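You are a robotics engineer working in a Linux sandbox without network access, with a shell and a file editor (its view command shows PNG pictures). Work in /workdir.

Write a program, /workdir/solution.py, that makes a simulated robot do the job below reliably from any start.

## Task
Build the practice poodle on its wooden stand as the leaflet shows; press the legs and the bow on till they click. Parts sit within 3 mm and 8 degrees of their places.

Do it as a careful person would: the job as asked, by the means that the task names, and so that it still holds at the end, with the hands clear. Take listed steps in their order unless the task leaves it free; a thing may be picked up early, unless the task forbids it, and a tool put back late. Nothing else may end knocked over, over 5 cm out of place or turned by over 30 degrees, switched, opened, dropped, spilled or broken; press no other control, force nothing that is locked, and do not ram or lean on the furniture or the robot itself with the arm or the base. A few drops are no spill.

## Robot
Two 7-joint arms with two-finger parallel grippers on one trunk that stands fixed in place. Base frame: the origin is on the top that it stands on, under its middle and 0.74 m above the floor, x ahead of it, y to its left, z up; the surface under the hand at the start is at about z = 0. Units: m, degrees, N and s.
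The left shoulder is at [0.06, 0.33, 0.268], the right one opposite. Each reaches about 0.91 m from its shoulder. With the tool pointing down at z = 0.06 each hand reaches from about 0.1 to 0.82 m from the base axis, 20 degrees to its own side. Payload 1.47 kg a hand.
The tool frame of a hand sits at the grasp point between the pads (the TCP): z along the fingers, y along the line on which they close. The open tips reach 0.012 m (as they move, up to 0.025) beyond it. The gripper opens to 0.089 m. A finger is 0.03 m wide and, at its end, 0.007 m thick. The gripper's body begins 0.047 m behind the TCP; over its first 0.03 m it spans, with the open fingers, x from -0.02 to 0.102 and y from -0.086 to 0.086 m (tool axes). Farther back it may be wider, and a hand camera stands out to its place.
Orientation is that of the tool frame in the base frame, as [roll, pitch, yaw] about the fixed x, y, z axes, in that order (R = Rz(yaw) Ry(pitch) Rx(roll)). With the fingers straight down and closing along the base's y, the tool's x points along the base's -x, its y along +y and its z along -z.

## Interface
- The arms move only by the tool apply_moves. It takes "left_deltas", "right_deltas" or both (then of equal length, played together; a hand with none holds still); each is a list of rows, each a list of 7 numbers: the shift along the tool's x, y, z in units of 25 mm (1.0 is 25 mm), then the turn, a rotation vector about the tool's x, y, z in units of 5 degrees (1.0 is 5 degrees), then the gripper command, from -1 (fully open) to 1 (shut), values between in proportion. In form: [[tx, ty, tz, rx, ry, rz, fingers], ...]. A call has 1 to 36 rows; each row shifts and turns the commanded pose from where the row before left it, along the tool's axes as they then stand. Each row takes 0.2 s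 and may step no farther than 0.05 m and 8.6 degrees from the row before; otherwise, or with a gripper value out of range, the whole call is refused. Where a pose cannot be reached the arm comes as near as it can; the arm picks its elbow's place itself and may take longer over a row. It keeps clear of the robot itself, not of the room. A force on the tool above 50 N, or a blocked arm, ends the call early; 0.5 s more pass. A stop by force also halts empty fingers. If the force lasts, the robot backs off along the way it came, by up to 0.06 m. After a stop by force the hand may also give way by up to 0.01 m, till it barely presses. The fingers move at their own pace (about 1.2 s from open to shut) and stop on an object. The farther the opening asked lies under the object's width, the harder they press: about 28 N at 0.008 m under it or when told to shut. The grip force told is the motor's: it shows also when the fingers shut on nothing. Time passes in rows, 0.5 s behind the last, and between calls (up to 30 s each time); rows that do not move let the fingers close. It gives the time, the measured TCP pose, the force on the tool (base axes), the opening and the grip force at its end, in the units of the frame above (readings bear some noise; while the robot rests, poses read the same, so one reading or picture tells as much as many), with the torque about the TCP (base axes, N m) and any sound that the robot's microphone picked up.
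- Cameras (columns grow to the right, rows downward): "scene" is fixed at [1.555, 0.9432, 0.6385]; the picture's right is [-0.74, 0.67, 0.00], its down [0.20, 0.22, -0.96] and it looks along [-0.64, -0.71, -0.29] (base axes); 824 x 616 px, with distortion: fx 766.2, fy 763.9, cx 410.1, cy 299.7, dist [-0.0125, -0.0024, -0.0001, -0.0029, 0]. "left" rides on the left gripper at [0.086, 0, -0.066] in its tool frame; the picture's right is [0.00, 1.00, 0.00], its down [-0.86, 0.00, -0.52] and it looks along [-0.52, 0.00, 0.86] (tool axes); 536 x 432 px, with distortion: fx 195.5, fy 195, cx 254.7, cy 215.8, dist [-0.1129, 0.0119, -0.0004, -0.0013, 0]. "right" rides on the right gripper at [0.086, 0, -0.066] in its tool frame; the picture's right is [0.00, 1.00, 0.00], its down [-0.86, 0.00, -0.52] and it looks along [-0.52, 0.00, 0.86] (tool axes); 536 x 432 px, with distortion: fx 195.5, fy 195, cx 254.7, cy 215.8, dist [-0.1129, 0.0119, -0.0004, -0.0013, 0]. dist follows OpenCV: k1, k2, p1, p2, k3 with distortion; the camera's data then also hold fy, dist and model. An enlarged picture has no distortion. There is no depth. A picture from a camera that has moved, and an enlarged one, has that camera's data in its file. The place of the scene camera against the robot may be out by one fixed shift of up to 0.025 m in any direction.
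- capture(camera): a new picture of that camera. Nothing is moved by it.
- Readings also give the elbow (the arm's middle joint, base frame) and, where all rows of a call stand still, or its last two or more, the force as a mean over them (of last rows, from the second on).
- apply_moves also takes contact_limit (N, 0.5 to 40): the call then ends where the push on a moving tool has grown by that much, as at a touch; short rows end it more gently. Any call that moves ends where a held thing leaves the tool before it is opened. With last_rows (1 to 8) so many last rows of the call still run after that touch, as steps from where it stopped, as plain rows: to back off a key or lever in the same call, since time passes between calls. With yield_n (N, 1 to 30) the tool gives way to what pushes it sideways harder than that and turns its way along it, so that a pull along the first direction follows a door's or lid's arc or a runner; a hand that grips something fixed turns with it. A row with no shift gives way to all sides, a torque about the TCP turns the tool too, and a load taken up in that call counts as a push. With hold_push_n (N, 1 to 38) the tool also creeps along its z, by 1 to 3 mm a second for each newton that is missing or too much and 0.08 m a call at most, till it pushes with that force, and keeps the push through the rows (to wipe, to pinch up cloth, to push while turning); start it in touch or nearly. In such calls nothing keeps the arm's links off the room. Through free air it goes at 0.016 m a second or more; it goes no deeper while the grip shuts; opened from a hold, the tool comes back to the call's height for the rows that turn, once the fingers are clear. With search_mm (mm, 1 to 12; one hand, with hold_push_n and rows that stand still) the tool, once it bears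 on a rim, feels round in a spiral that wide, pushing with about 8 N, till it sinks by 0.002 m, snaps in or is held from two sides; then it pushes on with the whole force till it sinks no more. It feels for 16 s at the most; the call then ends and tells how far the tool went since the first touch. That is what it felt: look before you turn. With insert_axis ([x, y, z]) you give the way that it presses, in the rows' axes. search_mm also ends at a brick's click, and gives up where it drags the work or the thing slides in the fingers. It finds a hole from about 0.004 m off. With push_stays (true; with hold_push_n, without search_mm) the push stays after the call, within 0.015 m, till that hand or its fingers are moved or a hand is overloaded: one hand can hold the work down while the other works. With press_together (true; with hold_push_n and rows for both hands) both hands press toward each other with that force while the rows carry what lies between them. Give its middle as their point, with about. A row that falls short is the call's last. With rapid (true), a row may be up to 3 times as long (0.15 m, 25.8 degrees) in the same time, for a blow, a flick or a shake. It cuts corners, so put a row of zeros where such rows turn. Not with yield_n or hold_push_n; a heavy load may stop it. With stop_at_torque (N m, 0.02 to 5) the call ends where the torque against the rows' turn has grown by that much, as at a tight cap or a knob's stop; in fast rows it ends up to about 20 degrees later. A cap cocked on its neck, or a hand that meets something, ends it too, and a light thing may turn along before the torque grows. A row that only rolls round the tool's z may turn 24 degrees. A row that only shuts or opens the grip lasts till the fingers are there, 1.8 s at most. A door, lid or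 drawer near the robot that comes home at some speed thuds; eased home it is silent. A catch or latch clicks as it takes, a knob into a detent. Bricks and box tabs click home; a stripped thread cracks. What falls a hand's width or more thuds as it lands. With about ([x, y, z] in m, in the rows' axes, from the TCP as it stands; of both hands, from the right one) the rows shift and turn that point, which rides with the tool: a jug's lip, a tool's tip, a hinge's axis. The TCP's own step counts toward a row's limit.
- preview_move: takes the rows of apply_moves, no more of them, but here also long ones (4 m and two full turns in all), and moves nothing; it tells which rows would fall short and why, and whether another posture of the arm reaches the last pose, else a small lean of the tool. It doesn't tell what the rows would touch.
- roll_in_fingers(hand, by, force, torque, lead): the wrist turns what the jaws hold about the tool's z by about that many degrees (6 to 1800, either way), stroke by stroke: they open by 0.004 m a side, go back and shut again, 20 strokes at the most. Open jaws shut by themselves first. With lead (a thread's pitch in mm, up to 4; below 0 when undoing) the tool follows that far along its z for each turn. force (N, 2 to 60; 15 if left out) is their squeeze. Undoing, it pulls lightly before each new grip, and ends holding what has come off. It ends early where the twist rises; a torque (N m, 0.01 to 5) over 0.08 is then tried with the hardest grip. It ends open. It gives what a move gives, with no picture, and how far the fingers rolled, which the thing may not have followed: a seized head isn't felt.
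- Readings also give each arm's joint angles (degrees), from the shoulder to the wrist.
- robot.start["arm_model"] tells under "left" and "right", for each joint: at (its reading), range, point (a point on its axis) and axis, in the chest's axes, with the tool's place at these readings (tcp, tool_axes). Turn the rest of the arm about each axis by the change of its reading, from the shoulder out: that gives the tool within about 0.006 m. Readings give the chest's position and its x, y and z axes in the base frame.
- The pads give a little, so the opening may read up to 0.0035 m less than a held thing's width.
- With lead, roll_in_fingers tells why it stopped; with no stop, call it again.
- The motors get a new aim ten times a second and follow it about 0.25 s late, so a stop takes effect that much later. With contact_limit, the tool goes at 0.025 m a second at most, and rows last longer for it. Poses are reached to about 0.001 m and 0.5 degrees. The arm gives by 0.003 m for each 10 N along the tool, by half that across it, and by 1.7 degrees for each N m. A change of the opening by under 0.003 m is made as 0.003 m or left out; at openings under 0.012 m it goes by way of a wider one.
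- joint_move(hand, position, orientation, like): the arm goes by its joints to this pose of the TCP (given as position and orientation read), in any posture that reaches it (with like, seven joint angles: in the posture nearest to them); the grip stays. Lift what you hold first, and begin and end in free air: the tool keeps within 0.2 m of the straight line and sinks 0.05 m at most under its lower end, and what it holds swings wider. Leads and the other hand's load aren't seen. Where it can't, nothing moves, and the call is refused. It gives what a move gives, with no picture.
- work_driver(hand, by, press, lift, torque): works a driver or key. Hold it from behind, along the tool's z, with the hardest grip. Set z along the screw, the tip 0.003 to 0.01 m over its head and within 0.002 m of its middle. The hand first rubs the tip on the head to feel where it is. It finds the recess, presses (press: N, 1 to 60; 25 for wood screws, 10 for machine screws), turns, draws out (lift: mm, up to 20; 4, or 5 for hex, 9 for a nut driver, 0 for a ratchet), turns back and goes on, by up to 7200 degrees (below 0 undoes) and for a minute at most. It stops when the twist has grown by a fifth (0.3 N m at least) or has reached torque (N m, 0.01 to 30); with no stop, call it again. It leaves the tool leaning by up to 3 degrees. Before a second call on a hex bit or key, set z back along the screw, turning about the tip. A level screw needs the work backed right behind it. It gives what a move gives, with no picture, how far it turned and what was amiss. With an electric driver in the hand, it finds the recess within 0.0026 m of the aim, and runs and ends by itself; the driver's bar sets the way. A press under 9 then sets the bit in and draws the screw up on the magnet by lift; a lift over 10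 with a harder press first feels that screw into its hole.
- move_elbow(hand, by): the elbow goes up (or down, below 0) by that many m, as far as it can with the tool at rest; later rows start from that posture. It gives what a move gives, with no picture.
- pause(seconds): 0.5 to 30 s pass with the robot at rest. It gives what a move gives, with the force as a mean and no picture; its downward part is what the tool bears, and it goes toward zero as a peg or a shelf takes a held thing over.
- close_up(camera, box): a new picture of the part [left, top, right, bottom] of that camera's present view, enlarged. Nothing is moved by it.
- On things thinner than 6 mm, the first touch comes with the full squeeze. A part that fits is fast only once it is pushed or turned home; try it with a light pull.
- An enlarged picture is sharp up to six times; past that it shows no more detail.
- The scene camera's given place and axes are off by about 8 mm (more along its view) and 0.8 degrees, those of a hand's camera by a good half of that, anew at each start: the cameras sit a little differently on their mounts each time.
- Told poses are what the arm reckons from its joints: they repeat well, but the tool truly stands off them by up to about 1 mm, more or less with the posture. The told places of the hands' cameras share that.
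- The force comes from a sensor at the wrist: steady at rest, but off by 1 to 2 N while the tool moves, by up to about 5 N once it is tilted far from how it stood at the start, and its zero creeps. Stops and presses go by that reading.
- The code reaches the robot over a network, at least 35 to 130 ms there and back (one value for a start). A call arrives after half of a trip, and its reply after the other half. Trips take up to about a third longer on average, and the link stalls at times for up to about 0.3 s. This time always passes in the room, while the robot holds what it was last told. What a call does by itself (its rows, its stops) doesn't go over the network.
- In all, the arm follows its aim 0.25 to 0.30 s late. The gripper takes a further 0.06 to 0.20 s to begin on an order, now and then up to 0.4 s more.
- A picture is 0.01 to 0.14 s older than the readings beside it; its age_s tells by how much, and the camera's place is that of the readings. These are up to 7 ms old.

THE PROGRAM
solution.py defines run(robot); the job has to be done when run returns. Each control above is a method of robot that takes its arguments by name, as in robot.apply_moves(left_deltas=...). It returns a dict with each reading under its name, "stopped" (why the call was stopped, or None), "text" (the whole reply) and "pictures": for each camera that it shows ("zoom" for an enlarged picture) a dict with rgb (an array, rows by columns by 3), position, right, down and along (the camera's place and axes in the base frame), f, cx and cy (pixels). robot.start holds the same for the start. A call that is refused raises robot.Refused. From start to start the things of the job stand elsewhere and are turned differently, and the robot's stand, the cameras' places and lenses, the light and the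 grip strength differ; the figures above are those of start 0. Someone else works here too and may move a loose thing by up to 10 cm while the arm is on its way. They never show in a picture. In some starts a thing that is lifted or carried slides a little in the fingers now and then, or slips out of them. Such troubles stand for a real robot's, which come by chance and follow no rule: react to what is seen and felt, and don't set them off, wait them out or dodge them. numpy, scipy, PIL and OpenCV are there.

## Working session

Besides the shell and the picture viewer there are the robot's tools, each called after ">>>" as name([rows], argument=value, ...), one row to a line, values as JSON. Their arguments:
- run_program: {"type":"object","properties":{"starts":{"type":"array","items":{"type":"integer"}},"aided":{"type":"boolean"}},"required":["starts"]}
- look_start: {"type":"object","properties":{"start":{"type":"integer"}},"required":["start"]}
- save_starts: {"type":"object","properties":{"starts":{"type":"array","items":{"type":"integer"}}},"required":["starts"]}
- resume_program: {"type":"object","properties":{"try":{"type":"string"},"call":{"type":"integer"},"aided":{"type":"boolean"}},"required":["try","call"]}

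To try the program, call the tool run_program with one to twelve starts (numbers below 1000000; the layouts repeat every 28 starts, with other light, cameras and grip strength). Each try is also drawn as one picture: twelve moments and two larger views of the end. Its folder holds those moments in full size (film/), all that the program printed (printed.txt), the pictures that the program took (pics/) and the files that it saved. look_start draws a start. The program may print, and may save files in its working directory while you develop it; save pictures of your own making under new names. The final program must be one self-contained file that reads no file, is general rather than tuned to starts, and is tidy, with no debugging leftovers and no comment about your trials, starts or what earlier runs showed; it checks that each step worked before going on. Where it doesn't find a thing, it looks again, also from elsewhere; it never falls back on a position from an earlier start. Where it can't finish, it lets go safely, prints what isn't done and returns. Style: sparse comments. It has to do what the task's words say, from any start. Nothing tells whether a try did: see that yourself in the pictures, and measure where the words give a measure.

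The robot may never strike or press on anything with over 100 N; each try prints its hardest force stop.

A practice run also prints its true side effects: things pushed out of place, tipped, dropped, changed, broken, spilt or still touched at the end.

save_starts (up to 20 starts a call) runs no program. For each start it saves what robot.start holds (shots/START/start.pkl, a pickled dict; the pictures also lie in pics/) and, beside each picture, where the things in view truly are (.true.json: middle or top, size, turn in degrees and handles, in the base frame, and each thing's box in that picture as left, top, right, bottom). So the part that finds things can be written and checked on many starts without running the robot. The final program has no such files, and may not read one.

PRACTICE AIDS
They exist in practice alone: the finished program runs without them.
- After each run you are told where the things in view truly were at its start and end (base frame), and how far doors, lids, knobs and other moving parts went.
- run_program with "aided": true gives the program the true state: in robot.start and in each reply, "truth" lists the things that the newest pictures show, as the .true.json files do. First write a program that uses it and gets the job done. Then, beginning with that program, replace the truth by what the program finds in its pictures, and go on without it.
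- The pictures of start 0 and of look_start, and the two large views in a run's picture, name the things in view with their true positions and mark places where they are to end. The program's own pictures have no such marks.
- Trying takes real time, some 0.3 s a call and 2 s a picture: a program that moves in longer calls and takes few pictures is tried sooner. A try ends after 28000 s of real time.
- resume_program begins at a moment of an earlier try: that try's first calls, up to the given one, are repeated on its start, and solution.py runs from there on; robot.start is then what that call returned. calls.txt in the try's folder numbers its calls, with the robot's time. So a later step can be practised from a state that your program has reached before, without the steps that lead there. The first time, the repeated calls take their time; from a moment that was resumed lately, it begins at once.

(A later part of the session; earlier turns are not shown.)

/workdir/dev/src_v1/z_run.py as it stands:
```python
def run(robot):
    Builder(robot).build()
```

```bash
cd /workdir && cat src/d_arm.py
```

```text
# ---------------------------------------------------------------- moving

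OPEN = 89.0


def fingertip(opening):
    """How far the fingertips reach beyond the TCP at this opening."""
    return float(np.sqrt(55 ** 2 - (opening / 2 - 9) ** 2)) - 30


def heading_of(R):
    return bearing(R[:, 1]) + 90


class Arm:
    def __init__(self, robot, side):
        start = robot.start
        self.robot, self.side = robot, side
        self.model = start["arm_model"][side]
        self.chest, self.chest_axes = np.array(start["chest position"]) * 1000, np.array(start["chest axes"]).T
        self.shoulder = self.chest + self.chest_axes @ self.model["point"][0] * 1000
        self.station = at_height(self.shoulder + [420, 0, 0], 420), tool_axes(0, 10)
        self.heard, self.obstacles = "", np.zeros((0, 3))
        self.read(start)
        self.aim, self.opening = (self.p, self.R), OPEN
        self.mount, self.white = np.zeros(6), np.full(3, 200.0)
        picture = start["pictures"][side]
        self.lens = {key: picture[key] for key in ("f", "fy", "cx", "cy", "dist")}
        self.frame = np.array(picture["rgb"].shape[1::-1], float)
        view = View(picture, self.mount, self.white)
        self.camera, self.camera_axes = self.R.T @ (view.eye - self.p), self.R.T @ view.axes

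    def read(self, reply):
        def reading(name):
            return np.array(reply[f"{self.side}_{name}"], float)

        self.p, self.width = reading("position") * 1000, float(reading("width")) * 1000
        self.R = Rotation.from_euler("xyz", reading("orientation"), degrees=True).as_matrix()
        self.force, self.joints, self.stopped = reading("force"), reading("joint angles"), reply["stopped"]
        self.gripping = reading("grasp_force") > 2.5 and self.width > 2.5
        self.heard += str(reply.get("heard") or "")

    def forward(self, joints):
        R, t, axes, points = self.chest_axes, self.chest, [], []
        for axis, point, angle in zip(self.model["axis"], np.array(self.model["point"]) * 1000,
                                      joints - self.model["at"]):
            axes.append(R @ axis)
            points.append(R @ point + t)
            R = R @ rotation(np.array(axis) * angle)
            t = points[-1] - R @ point
        return R @ self.model["tcp"] * 1000 + t, R @ np.array(self.model["tool_axes"]).T, np.array(axes), points

    def elbow_room(self, joints):
        """How far the forearm keeps from the obstacles."""
        _, _, axes, points = self.forward(joints)
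        forearm = np.linspace(points[5], points[5] + axes[4] * (axes[4] @ (points[3] - points[5])), 12)
        return np.linalg.norm(forearm[:, None] - self.obstacles, axis=2).min(initial=200) - 75

    def posture(self, p, R):
        """Joint angles that reach the pose with the elbow up and room to spare, or None.

        Where the right upper arm leans back, it is tucked inward, away from the wall and what hangs there.
        """
        low, high = np.array(self.model["range"], float).T + np.outer([1, -1], [5, 5, 5, 3, 5, 5, 12])
        low[3] = 30
        joints = np.array([self.azimuth(p) * self.model["axis"][0][2], 10, 0, 90, 0, 80, 0], float)
        for _ in range(60):
            tcp, axes_now, axes, points = self.forward(joints)
            tuck = np.clip((5 - joints[1]) / 20, 0, 1) * (self.side == "right")
            swivel = np.array([-tuck, 0, 1 - tuck, 0, 0, 0, 0])
            error = np.r_[p - tcp, 300 * np.radians(rotvec(R @ axes_now.T)), 20 * np.radians(20 * tuck - swivel @ joints)]
            if np.linalg.norm(error) < 0.5:
                _, y, z = np.min(points, axis=0)
                return joints if z > 110 and y > -abs(self.shoulder[1]) - 110 and self.elbow_room(joints) > 15 else None
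            J = np.vstack([np.cross(axes, tcp - points).T, 300 * axes.T, 20 * swivel])
            step = np.degrees(np.linalg.solve(J.T @ J + 10 * np.eye(7), J.T @ error))
            joints = np.clip(wrap(joints + step * min(1, 20 / np.abs(step).max())), low, high)
        return None

    def reaches(self, R, *places):
        return all(self.posture(p, R) is not None for p in places)

    def azimuth(self, p):
        return bearing(p - self.shoulder)

    def row(self, shift=(0, 0, 0), twist=(0, 0, 0)):
        return [float(v) for v in (*np.divide(shift, 25), *np.divide(twist, 5), 1 - 2 * self.opening / OPEN)]

    def rows(self, p, R, step, ease):
        p0, R0 = self.aim
        twist = rotvec(R0.T @ R)
        count = int(np.ceil(max(np.linalg.norm(p - p0) / step, np.linalg.norm(twist) / 8, 0.1)))
        shares = np.r_[0.3, 0.65, np.ones(count - 1), 0.6, 0.25] if ease and count > 1 else np.ones(count)
        rows = []
        for t in np.cumsum(shares) / shares.sum():
            here, axes = self.aim
            self.aim = p0 + t * (p - p0), R0 @ rotation(t * twist)
            rows.append(self.row(axes.T @ (self.aim[0] - here), rotvec(axes.T @ self.aim[1])))
        return rows

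    def call(self, name, **arguments):
        try:
            return getattr(self.robot, name)(**arguments)
        except self.robot.Refused as refusal:
            raise Failed(f"{name} was refused: {refusal}") from refusal

    def play(self, rows, **options):
        """True if all rows ran."""
        for first in range(0, len(rows), 36):
            self.read(self.call("apply_moves", **{f"{self.side}_deltas": rows[first:first + 36]}, **options))
            if self.stopped:
                self.aim = self.p, self.R
                return False
        return True

    def move(self, *way, step=40):
        """Moves through free air along positions or (position, axes) pairs."""
        rows = []
        for stop in way:
            p, R = stop if isinstance(stop, tuple) else (stop, self.aim[1])
            rows += self.rows(p, R, step, ease=True)
        self.play(rows)
        self.check_arrival()

    def feel(self, p, step, limit):
        """Moves toward p till something is touched; True if nothing was."""
        return self.play(self.rows(p, self.aim[1], step, ease=False), contact_limit=limit)

    def search(self):
        """Feels round for the hole under the held part, pushing straight down."""
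        self.play([self.row()] * 3, hold_push_n=9, search_mm=6, insert_axis=(-self.R[2]).tolist())
        self.aim = self.p, self.R

    def press(self, forces, enough):
        """Pushes straight down on what the hand touches, with each force in turn, till enough() holds.

        The arm gives under load, also sideways, so the aim is moved to where no push to the side is left.
        """
        tcp, _, axes, points = self.forward(self.joints)
        levers = np.cross(axes, tcp - points)
        give = levers.T @ levers
        give *= 0.5 / give[2, 2]
        (start, R), zero, touch = self.aim, self.force, self.p
        for force in forces:
            step = give @ (self.force - zero - force * UP)
            ran = self.play(self.rows(self.aim[0] + step / max(np.linalg.norm(step) / 10, 1), R, 2.5, ease=False))
            dbg("press", force, self.force - zero, self.p - touch, self.aim[0] - start)
            if not ran or enough():
                break
        self.play(self.rows(start + self.p - touch, R, 8, ease=False))

    def swing(self, p, R):
        """Goes by the joints into the plain posture for the pose, in stages if it can't be done in one."""
        joints = self.posture(p, R)
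        if joints is None:
            raise Failed(f"out of the {self.side} arm's reach")
        try:
            self.joint_move(p, R, joints)
        except Failed:
            for between in np.linspace(self.joints, joints, 5)[1:-1]:
                self.joint_move(*self.forward(between)[:2], between)
                self.check_arrival()
            self.joint_move(p, R, joints)
        self.check_arrival()

    def joint_move(self, p, R, joints):
        roll, yaw = np.arctan2(R[2, 1], R[2, 2]), np.arctan2(R[1, 0], R[0, 0])
        if abs(R[2, 0]) > 1 - 1e-9:
            roll, yaw = 0.0, np.arctan2(-R[0, 1], R[1, 1])
        orientation = np.degrees([roll, -np.arcsin(np.clip(R[2, 0], -1, 1)), yaw])
        self.read(self.call("joint_move", hand=self.side, position=(p / 1000).tolist(),
                            orientation=orientation.tolist(), like=joints.tolist()))
        self.aim = p, R

    def check_arrival(self):
        if self.stopped or np.linalg.norm(self.p - self.aim[0]) > 6:
            self.aim = self.p, self.R
            raise Failed(self.stopped or f"the {self.side} arm fell short")

    def grip(self, opening):
        self.opening = float(np.clip(opening, 0, OPEN))
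        self.play([self.row()])

    def would_see(self, spot, p, R):
        """Whether the spot is in the camera's view from this pose, and not behind the gripper's body."""
        x, _, z = R.T @ (spot - p) - self.camera
        return -6 < np.degrees(np.arctan2(-x, z)) < 65

    def look(self, target=None, radius=0.0):
        """An enlarged picture of all within radius of the target, or the whole view."""
        low, high = np.zeros(2), self.frame
        if target is not None:
            points = target + circles([(radius, 0), (0.7 * radius, 0.4 * radius), (0.7 * radius, -0.4 * radius)])
            eye = self.camera + self.camera_axes @ self.mount[:3]
            q = ((points - self.p) @ self.R - eye) @ self.camera_axes @ rotation(self.mount[3:])
            flat = q[:, :2] / np.maximum(q[:, 2:], 1.0)
            r2 = np.minimum((flat ** 2).sum(1, keepdims=True), 4.0)
            flat *= 1 + self.lens["dist"][0] * r2 + self.lens["dist"][1] * r2 ** 2
            uv = np.clip(flat * [self.lens["f"], self.lens["fy"]] + [self.lens["cx"], self.lens["cy"]], 0, self.frame)
            size = self.frame * max((np.ptp(uv, axis=0) / self.frame).max(), 1 / 6)
            low = np.clip((uv.min(0) + uv.max(0) - size) / 2, 0, self.frame - size)
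            high = np.minimum(low + size, self.frame)
        reply = self.call("close_up", camera=self.side, box=[*low.tolist(), *high.tolist()])
        return View(reply["pictures"]["zoom"], self.mount, self.white)
```

```bash
cd /workdir && cat src/g_build.py src/z_run.py
```

```text
# ---------------------------------------------------------------- building

class Builder(Bench):
    def __init__(self, robot):
        super().__init__(robot)
        self.last, self.snags, self.mishaps, self.doubts = None, [], [], []

    def measure(self, arm, thing):
        kind = thing.kind
        view = arm.look(thing.middle, kind.size + 12)
        seen = view.match(thing, 8, 0.9)
        if not kind.round:
            seen = view.match_yaw(seen, 2, 0.9)
        mark(view, [seen], "meas")
        if seen.score < 0.35:
            raise Failed(f"the {kind.name} is no longer where it was")
        if kind.mark and thing.tilt < 1:
            seen = view.match(seen, 2, 0.25, kind.mark)
            if not kind.round:
                seen = view.match_yaw(seen, 0.5, 0.3, kind.mark)
            mark(view, [seen], "mark")
        return seen

    def confirm(self, arm, thing):
        view = arm.look(thing.middle, thing.kind.size + 15)
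        here, around = (view.match(thing, reach, 0.9) for reach in (2, 12))
        mark(view, [here], "confirm %s %.2f " % (arm.R.T @ (around.p - thing.p), around.score))
        if here.score < max(0.22, 0.8 * around.score):
            raise Failed(f"the {thing.kind.name} has moved")

    def pick(self, arm, known, hold, thing):
        """Takes the known part; thing is the one of its twins that the hold is meant for."""
        kind = thing.kind
        arm.grip(hold.width + SLACK)
        p, R = hold.tool(thing)
        over = (thing.points[:, 2].max() - lowest(p, R, self.boxes(arm)) + 8) * UP
        self.hover(arm, p + over + 30 * UP, R, thing.middle)
        self.loose.remove(known)
        thing = self.measure(arm, thing)
        p, R = hold.tool(thing)
        arm.move((at_height(p, arm.aim[0][2] - 10), R), p + over, step=30)
        self.confirm(arm, thing)
        if not arm.feel(p, 5, 5) and arm.p[2] > p[2] + 1.5:
            self.snags.append(arm.p + arm.R @ [0, (hold.width + SLACK) / 2 + 3, fingertip(hold.width)])
            raise Failed(f"something is in the way to the {kind.name}")
        self.confirm(arm, thing)
        arm.grip(hold.width - 10)
        dbg("hold", arm.R.T @ (thing.p - arm.p) - hold.p, arm.width)
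        if not arm.gripping or arm.width > hold.width + 4:
            raise Failed(f"the {kind.name} was not gripped")
        x, _, z = arm.R.T @ (thing.p - arm.p)
        self.hold, self.snags = replace(hold, p=np.array([x, hold.p[1], z]), R=arm.R.T @ thing.R), []

    def let_go(self, arm):
        """Opens the fingers and lifts them clear of the part."""
        top = self.hold.thing(arm.p, arm.R).points[:, 2].max()
        arm.grip(self.hold.width + SLACK)
        self.hold = None
        arm.move(arm.aim[0] + (top + 25 - lowest(arm.p, arm.R, self.boxes(arm)[:1])) * UP, step=25)

    def set_down(self, arm, goal=None):
        hold = self.hold
        goal = goal or best_pose(arm, hold, self.free_spots(arm, hold.kind), self.room(), self.floor)[0]
        if not goal:
            raise Failed(f"no room to set the {hold.kind.name} down")
        p, R = hold.tool(goal)
        self.hover(arm, p + 40 * UP, R, p + R @ arm.camera)
        arm.move(p + 15 * UP, step=25)
        arm.feel(p - 8 * UP, 3, 3)
        dbg("setdown", goal.p, arm.p - p)
        self.last = goal.p
        self.let_go(arm)
        self.note(self.inspect(arm, goal))

    def fetch(self, step):
        """Takes a part for the step in a hold that can put it on; else moves it to a better place and returns None."""
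        kind = step.kind
        self.take_stock(self.use(kind.side))
        if self.missing(kind) > 0:
            self.hunt(kind, self.last)
        things = sorted((t for t in self.loose if t.kind is kind), key=lambda t: apart(t.p, self.stand.p))
        for exact, thing in product((True, False), things):
            room = np.vstack([self.room(without=thing), *self.snags])
            choices = [(arm, 3 * (side != kind.side) + 4 * self.mishaps.count(side),
                        self.seat(step).twins() if exact else self.free_spots(arm, kind))
                       for side, arm in self.arms.items() if apart(thing.middle, arm.shoulder) < 830]
            plan = (thing.tilt < 1 or not exact) and plan_move(thing, choices, room, self.floor, exact)
            if plan:
                arm, hold, start, goal = plan
                dbg("plan", arm.side, exact, hold.cost, hold.p, "clear", [clearance(room, *hold.tool(t), hand_boxes(hold.width + SLACK)) // .1 / 10 for t in plan[2:]])
                self.last = thing.p
                self.pick(self.use(arm.side), thing, hold, start)
                return (arm, self.stand.R.T @ goal.R) if exact else self.set_down(arm, goal)
        self.snags = []
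        raise Failed(f"the {kind.name} is out of reach" if things else f"no {kind.name} was found")

    def find_peg(self, arm, step):
        """The stand's pose as judged by the step's peg."""
        points = np.vstack([piece.points for piece in step.peg])
        view = arm.look(self.stand.point(*points.mean(0)), np.ptp(points[:, 1]) / 2 + 18)
        seen = view.match(view.match(self.stand, 6, 0.5, step.peg), 1, 0.2, step.peg)
        mark(view, [seen], "peg %s" % (seen.p - self.stand.p)[:2])
        return seen

    def line_up(self, arm, step, lie):
        """Brings the held part over its peg and returns its seat."""
        def seat_on(stand):
            return replace(self.seat(step, stand), R=stand.R @ lie)

        over, searched = (step.top - step.seat[2] + 15 + 1.3 * min(step.kind.radius, 30)) * UP, False
        for _ in range(4):
            seat = seat_on(self.stand)
            p, R = self.hold.tool(seat)
            self.hover(arm, p + over + 10 * UP, R, seat.p)
            self.track_stand(arm)
            sight = self.find_peg(arm, step)
            if sight.score < 0.4 and not searched:
                searched = self.find_stand(self.look_over(arm, self.stand.p))
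            elif apart(self.seat(step).p, seat.p) < 10:
                p, R = self.hold.tool(seat_on(self.stand))
                arm.move((at_height(p, arm.aim[0][2]), R), p + over, step=25)
                sight = best_of([sight, self.find_peg(arm, step)])
                return seat_on(sight if sight.score > 0.35 else self.stand)
        raise Failed(f"the place for the {step.kind.name} was not found")

    def insert(self, arm, step, seat):
        """Lowers the part over its peg; where it lands on top instead, feels for the hole."""
        def sinks(*forces):
            for force in forces:
                if arm.gripping and arm.p[2] > p[2] + 2.5:
                    arm.feel(at_height(arm.aim[0], p[2] - 8), 3 if rise < 25 else 5, force)
                    dbg("inserted", arm.p - p)
            return arm.p[2] - p[2] < max(min(rise - 3.5, 9), rise - 25) or not arm.gripping

        p, R = self.hold.tool(seat)
        rise = step.top - step.seat[2]
        for ahead in (0, 5, -5):
            aim = p + ahead * np.cross(UP, R[:, 1]) + (rise + 7) * UP
            arm.move((at_height(arm.aim[0], max(arm.p[2], aim[2])), R), aim, step=12)
            if sinks(6, 10):
                return
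            arm.search()
            dbg("searched", arm.p - p)
            if sinks(10, 16):
                return
        raise Failed(f"the {step.kind.name} would not go on")

    def press_home(self, arm, seat, forces):
        """Presses on the part with the shut fingertips, harder each time, till it clicks."""
        height = 17 if seat.kind.name == "bow" else seat.kind.height
        top = seat.point(0, 0, height) + fingertip(0) * UP
        arm.grip(0)
        if arm.R[2, 2] > -0.999:
            self.travel(arm, top + 40 * UP, tool_axes(arm.azimuth(top) + (seat.yaw - arm.azimuth(top) + 90) % 180 - 90))
        arm.move(top + 10 * UP, step=15)
        touched = not arm.feel(top - 4 * UP, 3, 3)
        dbg("touch", arm.p - top)
        for force in forces if touched else ():
            arm.press(force)
            dbg("pressed", arm.p - top, arm.heard)
            if "snap" in arm.heard:
                break
        arm.move(top + 30 * UP)

    def sits(self, arm, seat):
        """The part as it shows in its place, if need be at a second look from straight above; else None."""
        for again in (False, True):
            if again:
                self.hover(arm, seat.point(0, 0, seat.kind.height + 70), tool_axes(arm.azimuth(seat.p)), seat.middle)
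            view = arm.look(seat.middle, seat.kind.size + 15)
            seen = view.match(seat, 8, 0.9)
            if not seat.kind.round:
                seen = view.match_yaw(seen, 2, 0.9)
            mark(view, [seen], "check %s %.1f " % ((seen.p - seat.p)[:2], wrap(seen.yaw - seat.yaw)))
            if seen.score > 0.28 and apart(seen.p, seat.p) < 5:
                return seen
        return None

    def mount(self, step, arm, lie):
        name, seat = step.kind.name, self.line_up(arm, step, lie)
        if not arm.gripping:
            raise Failed(f"the {name} slipped out of the fingers")
        dbg(*([mark(v, [v.match_yaw(v.match(t, 6, 0.9), 2, 0.6)], "hand %s %.1f" % (t.p, t.yaw)) for t in [self.hold.thing(arm.p, arm.R)] for v in [arm.look(t.middle, t.kind.size + 10)]] if not step.kind.round else []))
        arm.heard = ""
        self.insert(arm, step, seat)
        if step.clicks and arm.gripping and "snap" not in arm.heard:
            arm.press(15)
        self.done, self.last = self.done + 1, seat.p
        self.let_go(arm)
        if not self.sits(arm, seat) and "snap" not in arm.heard:
            self.done -= 1
            raise Failed(f"the {name} is not in its place")
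        if step.clicks and "snap" not in arm.heard:
            self.press_home(arm, seat, (28, 40, 40))
            if "snap" not in arm.heard:
                self.doubts.append(f"the {name} was not heard to click")

    def recover(self, arm):
        """Leaves the hand empty and in the clear after something went wrong."""
        if self.hold and arm.gripping:
            with suppress(Failed):
                return self.set_down(arm)
        if self.hold:
            self.last = arm.p
            if arm.gripping:
                arm.feel(at_height(arm.aim[0], 0), 5, 3)
            return self.let_go(arm)
        if arm.gripping:
            arm.grip(arm.width + SLACK + 6)
        if arm.reaches(arm.R, arm.p + 40 * UP):
            arm.move(arm.aim[0] + 40 * UP, step=20)

    def set_up(self):
        for arm in self.arms.values():
            arm.swing(*arm.station)
        for arm in self.arms.values():
            self.get_ready(arm)
        for side in self.arms:
            self.take_stock(self.use(side), first=True)
        self.last = self.stand.p

    def build(self):
        tries = 0
        while self.done < len(STEPS):
            step, before = STEPS[self.done], self.done
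            snap(self)
            dbg("STEP", self.done, step.kind.name)
            for arm in self.arms.values():
                arm.obstacles = np.array([max(part.points, key=UP.dot) for part in (self.stand, *self.parts())])
            try:
                fetched = self.fetch(step)
                if fetched:
                    self.mount(step, *fetched)
            except Failed as trouble:
                dbg("TROUBLE", trouble)
                print(f"{step.kind.name}: {trouble}")
                self.mishaps.append(self.busy.side)
                with suppress(Failed):
                    self.recover(self.busy)
            tries += 1
            if self.done > before:
                tries, self.mishaps = 0, []
            if tries == 8:
                raise Failed(f"the {step.kind.name} could not be put on")


def run(robot):
    builder = Builder(robot)
    try:
        builder.set_up()
        builder.build()
    except Failed as trouble:
        print(f"Stopped: {trouble}.")
        print("Not done:", ", ".join(step.kind.name for step in STEPS[builder.done:]))
    with suppress(Failed):
        builder.park()
    for doubt in builder.doubts:
        print(f"Unsure: {doubt}.")
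```

```bash
cd /workdir && cat src/f_bench.py src/e_plan.py
```

```text
# ---------------------------------------------------------------- the bench

class Bench:
    """What is known of the table, and the ways of getting about on it and looking at it."""

    def __init__(self, robot):
        self.arms = {side: Arm(robot, side) for side in ("left", "right")}
        self.stand, self.trays, self.loose = None, {}, []
        self.hold, self.busy, self.done = None, None, 0

    def seat(self, step, stand=None):
        stand = stand or self.stand
        return Thing(step.kind, stand.point(*step.seat), stand.R)

    def floor(self, p):
        if (np.abs((p - self.stand.p) @ self.stand.R)[:2] < (100, 60)).all():
            return 18.0
        return TRAY_FLOOR if any(tray.inset(p) > 0 for tray in self.trays.values()) else 0.0

    def layout(self):
        """The point between the trays, and axes with x pointing away from the leaflet."""
        left, right = self.trays["left"].centre, self.trays["right"].centre
        return (left + right) / 2, turn("z", bearing(left - right) - 90)

    def parts(self):
        return self.loose + [self.seat(step) for step in STEPS[:self.done]]

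    def room(self, without=None):
        """Points on all that the hands must keep clear of."""
        clouds = [thing.points for thing in (self.stand, *self.parts()) if thing is not without]
        for side, tray in self.trays.items():
            clouds += [tray.centre + circles([(4, z)], x, y) @ tray.axes.T for x, y, z in TRAY_PEGS[side]]
        edge = np.linspace(-1, 1, 120)
        outline = np.array([*product(edge, (-1, 1)), *product((-1, 1), edge)])
        for tray, inset in product(self.trays.values(), (0, 4)):
            clouds.append(tray.centre + np.c_[outline * (tray.half - inset), np.full(480, TRAY_RIM)] @ tray.axes.T)
        middle, axes = self.layout()
        leaflet = [(-185 - 0.7 * z, y, z) for y in range(-240, 241, 12) for z in range(0, 265, 12)]
        return np.vstack([*clouds, middle + leaflet @ axes.T])

    def boxes(self, arm):
        return self.hold.boxes if self.hold else hand_boxes(arm.width)

    def leeway(self, arm, room, poses):
        boxes = self.boxes(arm)
        return min(min(clearance(room, p, R, boxes), lowest(p, R, boxes) - TRAY_RIM) for p, R in poses)

    def travel(self, arm, p, R, detour=True):
        """Goes up, swings across by the joints, clear of everything, and comes down to the pose."""
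        def raised(place, axes, joints, z):
            for height in np.arange(z, place[2] + 5, -20):
                higher = arm.posture(at_height(place, height), axes)
                if higher is not None:
                    return at_height(place, height), higher
            return place, joints

        room, goal, best = self.room(), arm.posture(p, R), (0, None, None)
        if goal is None:
            raise Failed(f"out of the {arm.side} arm's reach")
        low = 400 if arm.R[:, 2] @ R[:, 2] < 0.5 else p[2] if self.hold else min(p[2], arm.p[2])
        for z in np.arange(low, max(low, 440) + 1, 20):
            (start, first), (end, last) = raised(*arm.aim, arm.joints, z), raised(p, R, goal, z)
            way = np.linspace(first, last, 25)
            gap = min(self.leeway(arm, room, [arm.forward(between)[:2] for between in way]), *map(arm.elbow_room, way))
            best = max(best, (gap, start, end), key=lambda option: option[0])
            if gap >= 20:
                break
        gap, start, end = best
        if gap < 5:
            if not detour:
                raise Failed(f"no free way for the {arm.side} arm")
            self.travel(arm, *arm.station, detour=False)
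            return self.travel(arm, p, R, detour=False)
        if start[2] > arm.aim[0][2]:
            arm.move(start, step=25)
        arm.swing(end, R)
        if end[2] > p[2]:
            arm.move(p)

    def hover(self, arm, p, R, spot):
        """Brings the camera over the spot, at a height from which the tool can go level to above p."""
        room = self.room()
        for share in (1, 0.5, 0):
            line = np.linspace(p + share * at_height(spot - R @ arm.camera - p, 0), p, 6)
            while self.leeway(arm, room, [(q, R) for q in line]) < 20:
                line += 10 * UP
            if (share == 0 or arm.would_see(spot, line[0], R)) and arm.reaches(R, line[0], line[-1]):
                return self.travel(arm, line[0], R)
        return self.travel(arm, p, R)

    def park(self):
        if self.busy:
            self.travel(self.busy, *self.busy.station, detour=False)
        self.busy = None

    def use(self, side):
        if self.busy is not self.arms[side]:
            self.park()
        self.busy = self.arms[side]
        return self.busy

    def sides(self, p):
        """The two sides, the one first whose arm gets to p more easily."""
        return sorted(self.arms, key=lambda side: apart(p, self.arms[side].shoulder))

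    def find_stand(self, view):
        centre, facing = (self.stand.p, self.stand.yaw) if self.stand else (np.array([480.0, 0, 0]), 100)
        found = view.scan(Thing(KINDS["stand"], np.zeros(3)), centre, 250, 4, range(0, 180, 10), 1)
        if not found or found[0].score < (0.25 if self.done else 0.45):
            return False
        ways = sorted((found[0], found[0].turned(180 * UP)), key=lambda way: abs(wrap(way.yaw - facing)))
        shape = STAND[:1] + [piece for step in STEPS[:self.done] for piece in shifted(step.kind.shape, *step.seat)]
        first, second = (view.match_yaw(view.match(way, 30, 2.0, shape), 0.7, 1.2, shape) for way in ways)
        self.stand = second if second.score > first.score + 0.05 else first
        mark(view, [found[0], first, second], "stand")
        return True

    def track_stand(self, arm):
        """Follows small shifts of the stand, as long as the body doesn't hide it."""
        if all(step.kind.name != "body" for step in STEPS[:self.done]):
            view = arm.look(self.stand.p, 140)
            seen = view.match_yaw(view.match(self.stand, 15, 2.0, STAND[:1]), 0.7, 1.2, STAND[:1])
            mark(view, [seen], "track")
            if seen.score > 0.5:
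                self.stand = seen

    def calibrate(self, arm):
        """Finds how the hand's camera sits on its mount, from the stand's pins seen from several sides."""
        views, azimuth = [], arm.azimuth(self.stand.p)
        for heading, lean, back, z in ((0, 0, 86, 190), (-110, 0, 0, 130), (0, 0, 0, 130), (110, 0, 0, 130),
                                       (60, -20, 0, 110)):
            arm.swing(at_height(self.stand.p - back * toward(azimuth + heading), z), tool_axes(azimuth + heading, lean))
            views.append(arm.look(self.stand.point(0, 0, 30), 80))

        def misses(x):
            tops = x[6:].reshape(4, 3)
            errors = [[10 * (tops[:, 2].mean() - 38)]]
            for view, k, uv in sights:
                view.remount(x[:6])
                errors.append((view.pixel(tops[k]) - uv) / view.f * np.linalg.norm(view.eye - tops[k]))
            return np.concatenate(errors)

        stand, mount = self.stand, arm.mount
        for reach in (12, 4):
            sights = []
            for view in views:
                view.remount(mount)
                pins = view.match(stand, 1.5 * reach, 0.8, STAND[1:])
                for k, (x, y) in enumerate(LEG_PLACES):
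                    seen = view.match(view.match(pins, reach, 0.4, pin(4, 18, 38, x, y)), 1, 0.2, pin(4, 28, 38, x, y))
                    if seen.score > 0.3 and view.shows(seen.point(x, y, 38), 15):
                        sights.append((view, k, view.pixel(seen.point(x, y, 38))))
            guess = np.concatenate([mount] + [stand.point(x, y, 38) for x, y in LEG_PLACES])
            fit = least_squares(misses, guess, loss="soft_l1", f_scale=0.3)
            mount, tops = fit.x[:6], fit.x[6:].reshape(4, 3)
            stand = replace(stand, p=at_height(tops.mean(0), 0), R=turn("z", bearing([1, -1, 1, -1] @ tops)))
        dbg("cal", arm.side, len(sights), np.abs(fit.fun).mean(), np.abs(fit.fun).max(), fit.x[:6])
        if len(sights) < 16 or np.percentile(np.abs(fit.fun), 90) > 0.6:
            return False
        arm.mount, self.stand = mount, stand
        return True

    def get_ready(self, arm):
        for ahead, inward in ((0, 0), (60, 0.3), (-20, 0.45), (60, 0)):
            arm.swing(at_height(arm.shoulder * [1, 1 - inward, 1] + [420 + ahead, 0, 0], 420), tool_axes(0, 10))
            view = arm.look()
            view.white = arm.white = table_white(view, np.array([420.0, 0.3 * arm.shoulder[1], 0]))
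            if self.find_stand(view) and self.calibrate(arm):
                view.remount(arm.mount)
                for tray in find_trays(view, self.stand.p, 600, 3):
                    if (tray.centre - self.stand.p)[1] * arm.shoulder[1] > 0:
                        self.trays[arm.side] = tray
                        return arm.swing(*arm.station)
        raise Failed("the stand or a tray was not found")

    def look_over(self, arm, centre, radius=230):
        azimuth, nearest = arm.azimuth(centre), 320
        if arm.side == "right":
            azimuth, nearest = max(azimuth, -5), 490
        eye = at_height(arm.shoulder + toward(azimuth) * np.clip(apart(centre, arm.shoulder), nearest, 560), 500)
        R = tool_axes(azimuth, 10)
        self.travel(arm, eye - R @ arm.camera, R)
        return arm.look(at_height(centre, 0), radius)

    def missing(self, kind):
        return sum(step.kind is kind for step in STEPS[self.done:]) - sum(thing.kind is kind for thing in self.loose)

    def is_new(self, thing, view=None):
        """False for a part that is known already, and for a print on the leaflet."""
        middle, axes = self.layout()
        x, y, _ = (thing.middle - middle) @ axes
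        return (x > -215 or abs(y) > 260) and not any(
            view.hides(part, thing.middle) if view else np.linalg.norm(thing.middle - part.middle) < 16
            for part in self.parts())

    def recognise(self, view, thing):
        """The resting part, if the picture shows it there."""
        kind = thing.kind
        thing = view.match(thing.lowered(self.floor(thing.middle)), 5, kind.grain)
        sharp = view.match(thing, 2, 0.7, kind.mark).score if kind.mark else thing.score - 0.25
        mark(view, [thing], "sharp %.2f" % sharp)
        return thing if sharp > 0.25 and thing.score > 0.35 and thing.score + sharp > 0.85 else None

    def take_stock(self, arm, first=False):
        """Looks over the arm's tray, forgets the parts that have gone and notes those that have turned up."""
        tray = self.trays[arm.side]
        centre = tray.centre + tray.axes[:, 1] * (30 if arm.side == "left" else 0)
        view = self.look_over(arm, centre)
        for tray in find_trays(view, tray.centre, 300, 1.5):
            if first or apart(tray.centre, self.trays[arm.side].centre) > 5:
                self.trays[arm.side] = tray
        for thing in [thing for thing in self.loose if view.shows(thing.middle, 20)]:
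            seen = view.match(thing, 6, thing.kind.grain)
            if seen.score < 0.3 or apart(seen.p, thing.p) > 4:
                mark(view, [seen], "gone")
                self.loose.remove(thing)
        kinds = [kind for kind in KINDS.values() if kind.side == arm.side and self.missing(kind) > 0]
        for kind in sorted(kinds, key=lambda k: k.mark is None):
            model = Thing(kind, np.zeros(3), kind.rest).lowered(TRAY_FLOOR)
            for guess in view.scan(model, centre, 250, kind.grain, (0,) if kind.round else range(0, 360, 15)):
                thing = self.missing(kind) > 0 and self.is_new(guess, view) and self.recognise(view, guess)
                self.note(thing if first or not thing else self.inspect(arm, thing))

    def note(self, thing):
        if thing:
            self.loose.append(thing)

    def hunt(self, kind, last):
        """Looks all over the table for a part that may have fallen or rolled."""
        own, other = (self.trays[side] for side in sorted(self.trays, key=lambda side: side != kind.side))
        outward = own.centre + 0.3 * (own.centre - other.centre)
        lies = [kind.rest, turn("y", 45), turn("y", 92), turn("y", 135)]
        if not kind.round:
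            lies = [np.eye(3)] + [turn(axis, tilt) for axis in "xy" for tilt in (-90, -45, 45, 90)]
        tried = []
        for centre in (last, own.centre, self.stand.point(0, 90, 0), self.stand.point(0, -90, 0), outward, other.centre):
            arm = self.use(self.sides(centre)[0])
            view = self.look_over(arm, centre, 260)
            guesses = []
            for R in lies:
                yaws = (0,) if kind.round and R is kind.rest else range(0, 360, 20)
                guesses += view.scan(Thing(kind, np.zeros(3), R).lowered(TRAY_FLOOR), centre, 280, 1.4 * kind.grain, yaws, 8)
            fresh = [t for t in guesses if t.score > 0.38 and self.is_new(t, view) and all(apart(t.middle, p) > 20 for p in tried)]
            mark(view, distinct(fresh, 3), "hunt")
            for guess in distinct(fresh, 3):
                tried.append(guess.middle)
                self.note(self.inspect(self.use(self.sides(guess.middle)[0]), guess))
                if self.missing(kind) <= 0:
                    return

    def inspect(self, arm, guess):
        """The part near the guess, as it shows from three sides; None if it isn't there."""
        kind, views, room = guess.kind, [], self.room()
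        arm.grip(OPEN)
        for heading in arm.azimuth(guess.middle) + np.array([-110, 0, 110]):
            for z, back, lean in product(kind.height + np.array([75, 120, 180]), (130, 70), (0, 24, -24)):
                R = tool_axes(heading, lean)
                p = at_height(guess.middle + back * toward(heading) - R @ arm.camera, z)
                if self.leeway(arm, room, [(p, R)]) >= 20 and arm.reaches(R, p):
                    self.travel(arm, p, R)
                    views.append(arm.look(guess.middle, kind.size + 25))
                    break
        if len(views) < 2:
            return guess if guess.tilt < 1 and guess.score > 0.5 else None
        floor = self.floor(guess.middle)
        thing = min(fit_pose(views, guess, floor).twins(), key=lambda twin: twin.tilt)
        dbg("inspected", thing.middle, "tilt", thing.tilt, "low", thing.points[:, 2].min(), [mark(v, [thing]) for v in views] and "")
        if thing.score < 0.4 or not self.is_new(thing):
            return None
        if thing.tilt < 7:
            upward = (thing.R @ kind.rest.T)[:, 2]
            thing = thing.turned(np.cross(upward, UP) * thing.tilt / max(np.hypot(*upward[:2]), 1e-9))
        return thing.lowered(floor) if thing.tilt < 1 and thing.points[:, 2].min() < floor + 3 else thing

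    def free_spots(self, arm, kind):
        """Roomy places to set a part down."""
        middle, axes = self.layout()
        spots = middle + np.array(list(product(range(-140, 141, 14), range(-392, 393, 14), [0]))) @ axes.T
        space = KDTree(self.room()[:, :2]).query(spots[:, :2])[0] - kind.radius
        found = []
        for spot, gap in zip(spots[space > 8], space[space > 8]):
            merit = min(gap, 35) + 15 * (self.floor(spot) == TRAY_FLOOR) - abs(apart(spot, arm.shoulder) - 450) / 10
            found.append(replace(Thing(kind, spot, kind.rest).lowered(self.floor(spot)), score=merit))
        return [spot.turned(yaw * UP) for spot in distinct(found, 6) for yaw in range(0, 360, 30)]


# ---------------------------------------------------------------- planning

SLACK = 9.0


def hand_boxes(opening):
    """One half of the hand as boxes in the tool frame, each given by its low and its high corner."""
    gap, tip, knuckle = opening / 2, fingertip(opening), 54 + 0.39 * opening
    return np.array([[(-15, gap, tip - 41), (15, gap + 6.5, tip)],
                     [(-8, gap, tip - 41), (8, gap + 13.5, tip - 9)],
                     [(-12, gap + 4, -70), (12, (gap + 15 + knuckle) / 2, tip - 44)],
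                     [(-12, gap + 15, -70), (12, knuckle, -31 - 0.3 * opening)],
                     [(-27, 0, -90), (27, 53, -47)],
                     [(78, 0, -95), (108, 15, -62)],
                     [(-57, 0, -290), (45, 50, -85)]], float)


def clearance(points, p, R, boxes):
    """The distance, up to 25, from the points to the boxes of a tool in this pose."""
    q = (points - p) @ R
    q[:, 1] = np.abs(q[:, 1])
    q = q[((q > boxes[:, 0].min(0) - 25) & (q < boxes[:, 1].max(0) + 25)).all(1)]
    outside = np.maximum(np.maximum(boxes[:, :1] - q, q - boxes[:, 1:]), 0)
    return float(np.sqrt((outside ** 2).sum(2).min(initial=25 ** 2)))


def lowest(p, R, boxes):
    return p[2] + (boxes * [R[2, 0], -abs(R[2, 1]), R[2, 2]]).min(1).sum(1).min()


@dataclass
class Hold:
    """A part's pose in the tool frame. Only an exact hold is good for putting the part on the poodle."""
    kind: Kind
    p: np.ndarray
    R: np.ndarray
    width: float
    cost: float
    exact: bool

    def thing(self, p, R):
        return Thing(self.kind, p + R @ self.p, R @ self.R)

    def tool(self, thing):
        """The tool's pose at which the held part lies like the thing."""
        axes = thing.R @ self.R.T
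        return thing.p - axes @ self.p, axes

    @cached_property
    def points(self):
        return self.p + self.kind.points @ self.R.T

    @cached_property
    def boxes(self):
        points = np.c_[self.points[:, 0], np.abs(self.points[:, 1]), self.points[:, 2]]
        return np.vstack([hand_boxes(self.width), [[points.min(0), points.max(0)]]])


@lru_cache(maxsize=None)
def holds(kind):
    """All the ways to hold this kind of part."""
    centre, grips = np.zeros(3), [(tool_axes(0), kind.width, True)]
    if kind.name == "body":
        centre, grips = np.array([8.0, 0, 0]), [(tool_axes(180), kind.width, True), (tool_axes(0), kind.width, False)]
    if kind.name == "head":
        grips = [(tool_axes(heading), kind.width, heading % 90 == 0) for heading in range(0, 360, 30)]
    if kind.name == "bow":
        grips = [(tool_axes(0, 90) @ turn("z", roll), 19 if roll % 180 else kind.width, roll == 0)
                 for roll in range(0, 360, 90)]
    found = []
    for (axes, width, exact), height, lean, offset, depth in product(
            grips, kind.grips, range(-120, 121, 12), (0, -6, 6, -10, 10), (6, 4.5, 3)):
        R = axes @ turn("y", lean)
        p = centre + height * UP - R @ [offset, 0, fingertip(width) - depth]
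        cost = abs(lean) / 6 + abs(offset) / 4 + (6 - depth) / 2 + abs(height - kind.grips[0]) / 2
        found.append(Hold(kind, -R.T @ p, R.T, width, cost, exact and abs(lean) <= 36))
    return sorted(found, key=lambda hold: hold.cost)


def best_pose(arm, hold, things, room, floor, most=np.inf):
    """The cheapest of the things' poses for the arm to come down to with this hold, and its cost."""
    boxes, best, options = hand_boxes(hold.width + SLACK), None, []
    for thing in things:
        p, R = hold.tool(thing)
        if R[2, 2] < 0.1 and lowest(p, R, hold.boxes[:-1]) > floor(thing.middle) + 1.2:
            twist = abs(wrap(heading_of(R) - arm.azimuth(p)))
            options.append((twist / 50 + max(twist - 120, 0) / 10 + 10 * abs(R[2, 1]), p, R, thing))
    for cost, p, R, thing in sorted(options, key=lambda option: option[0]):
        if cost >= most:
            break
        gap = clearance(room, p, R, boxes)
        cost += max(8 - gap, 0) / 2 + 3 * max(4 - gap, 0)
        joints = arm.posture(p, R) if gap > 0.5 and cost < most else None
        if joints is not None:
            cost += max(joints[3] - 135, 0) / 3
            if cost < most and arm.reaches(R, p + (hold.kind.height / 2 + 55) * UP):
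                most, best = cost, thing
    return best, most


def plan_move(thing, choices, room, floor, exact):
    """The best arm and hold that take the thing to a goal, with the two poses; None if there is none.

    Each choice is an arm, what it costs to use it, and its goals.
    """
    plan, most, twins = None, np.inf, thing.twins()
    for hold, (arm, handicap, goals) in product(holds(thing.kind), choices):
        cost = hold.cost + handicap
        if cost < most and (hold.exact or not exact):
            start, first = best_pose(arm, hold, twins, room, floor, most - cost)
            if start and clearance(hold.points, 0, np.eye(3), hand_boxes(hold.width + SLACK)) > 1:
                goal, second = best_pose(arm, hold, goals, room, floor, most - cost - first)
                if goal:
                    plan, most = (arm, hold, start, goal), cost + first + second
    return plan
```

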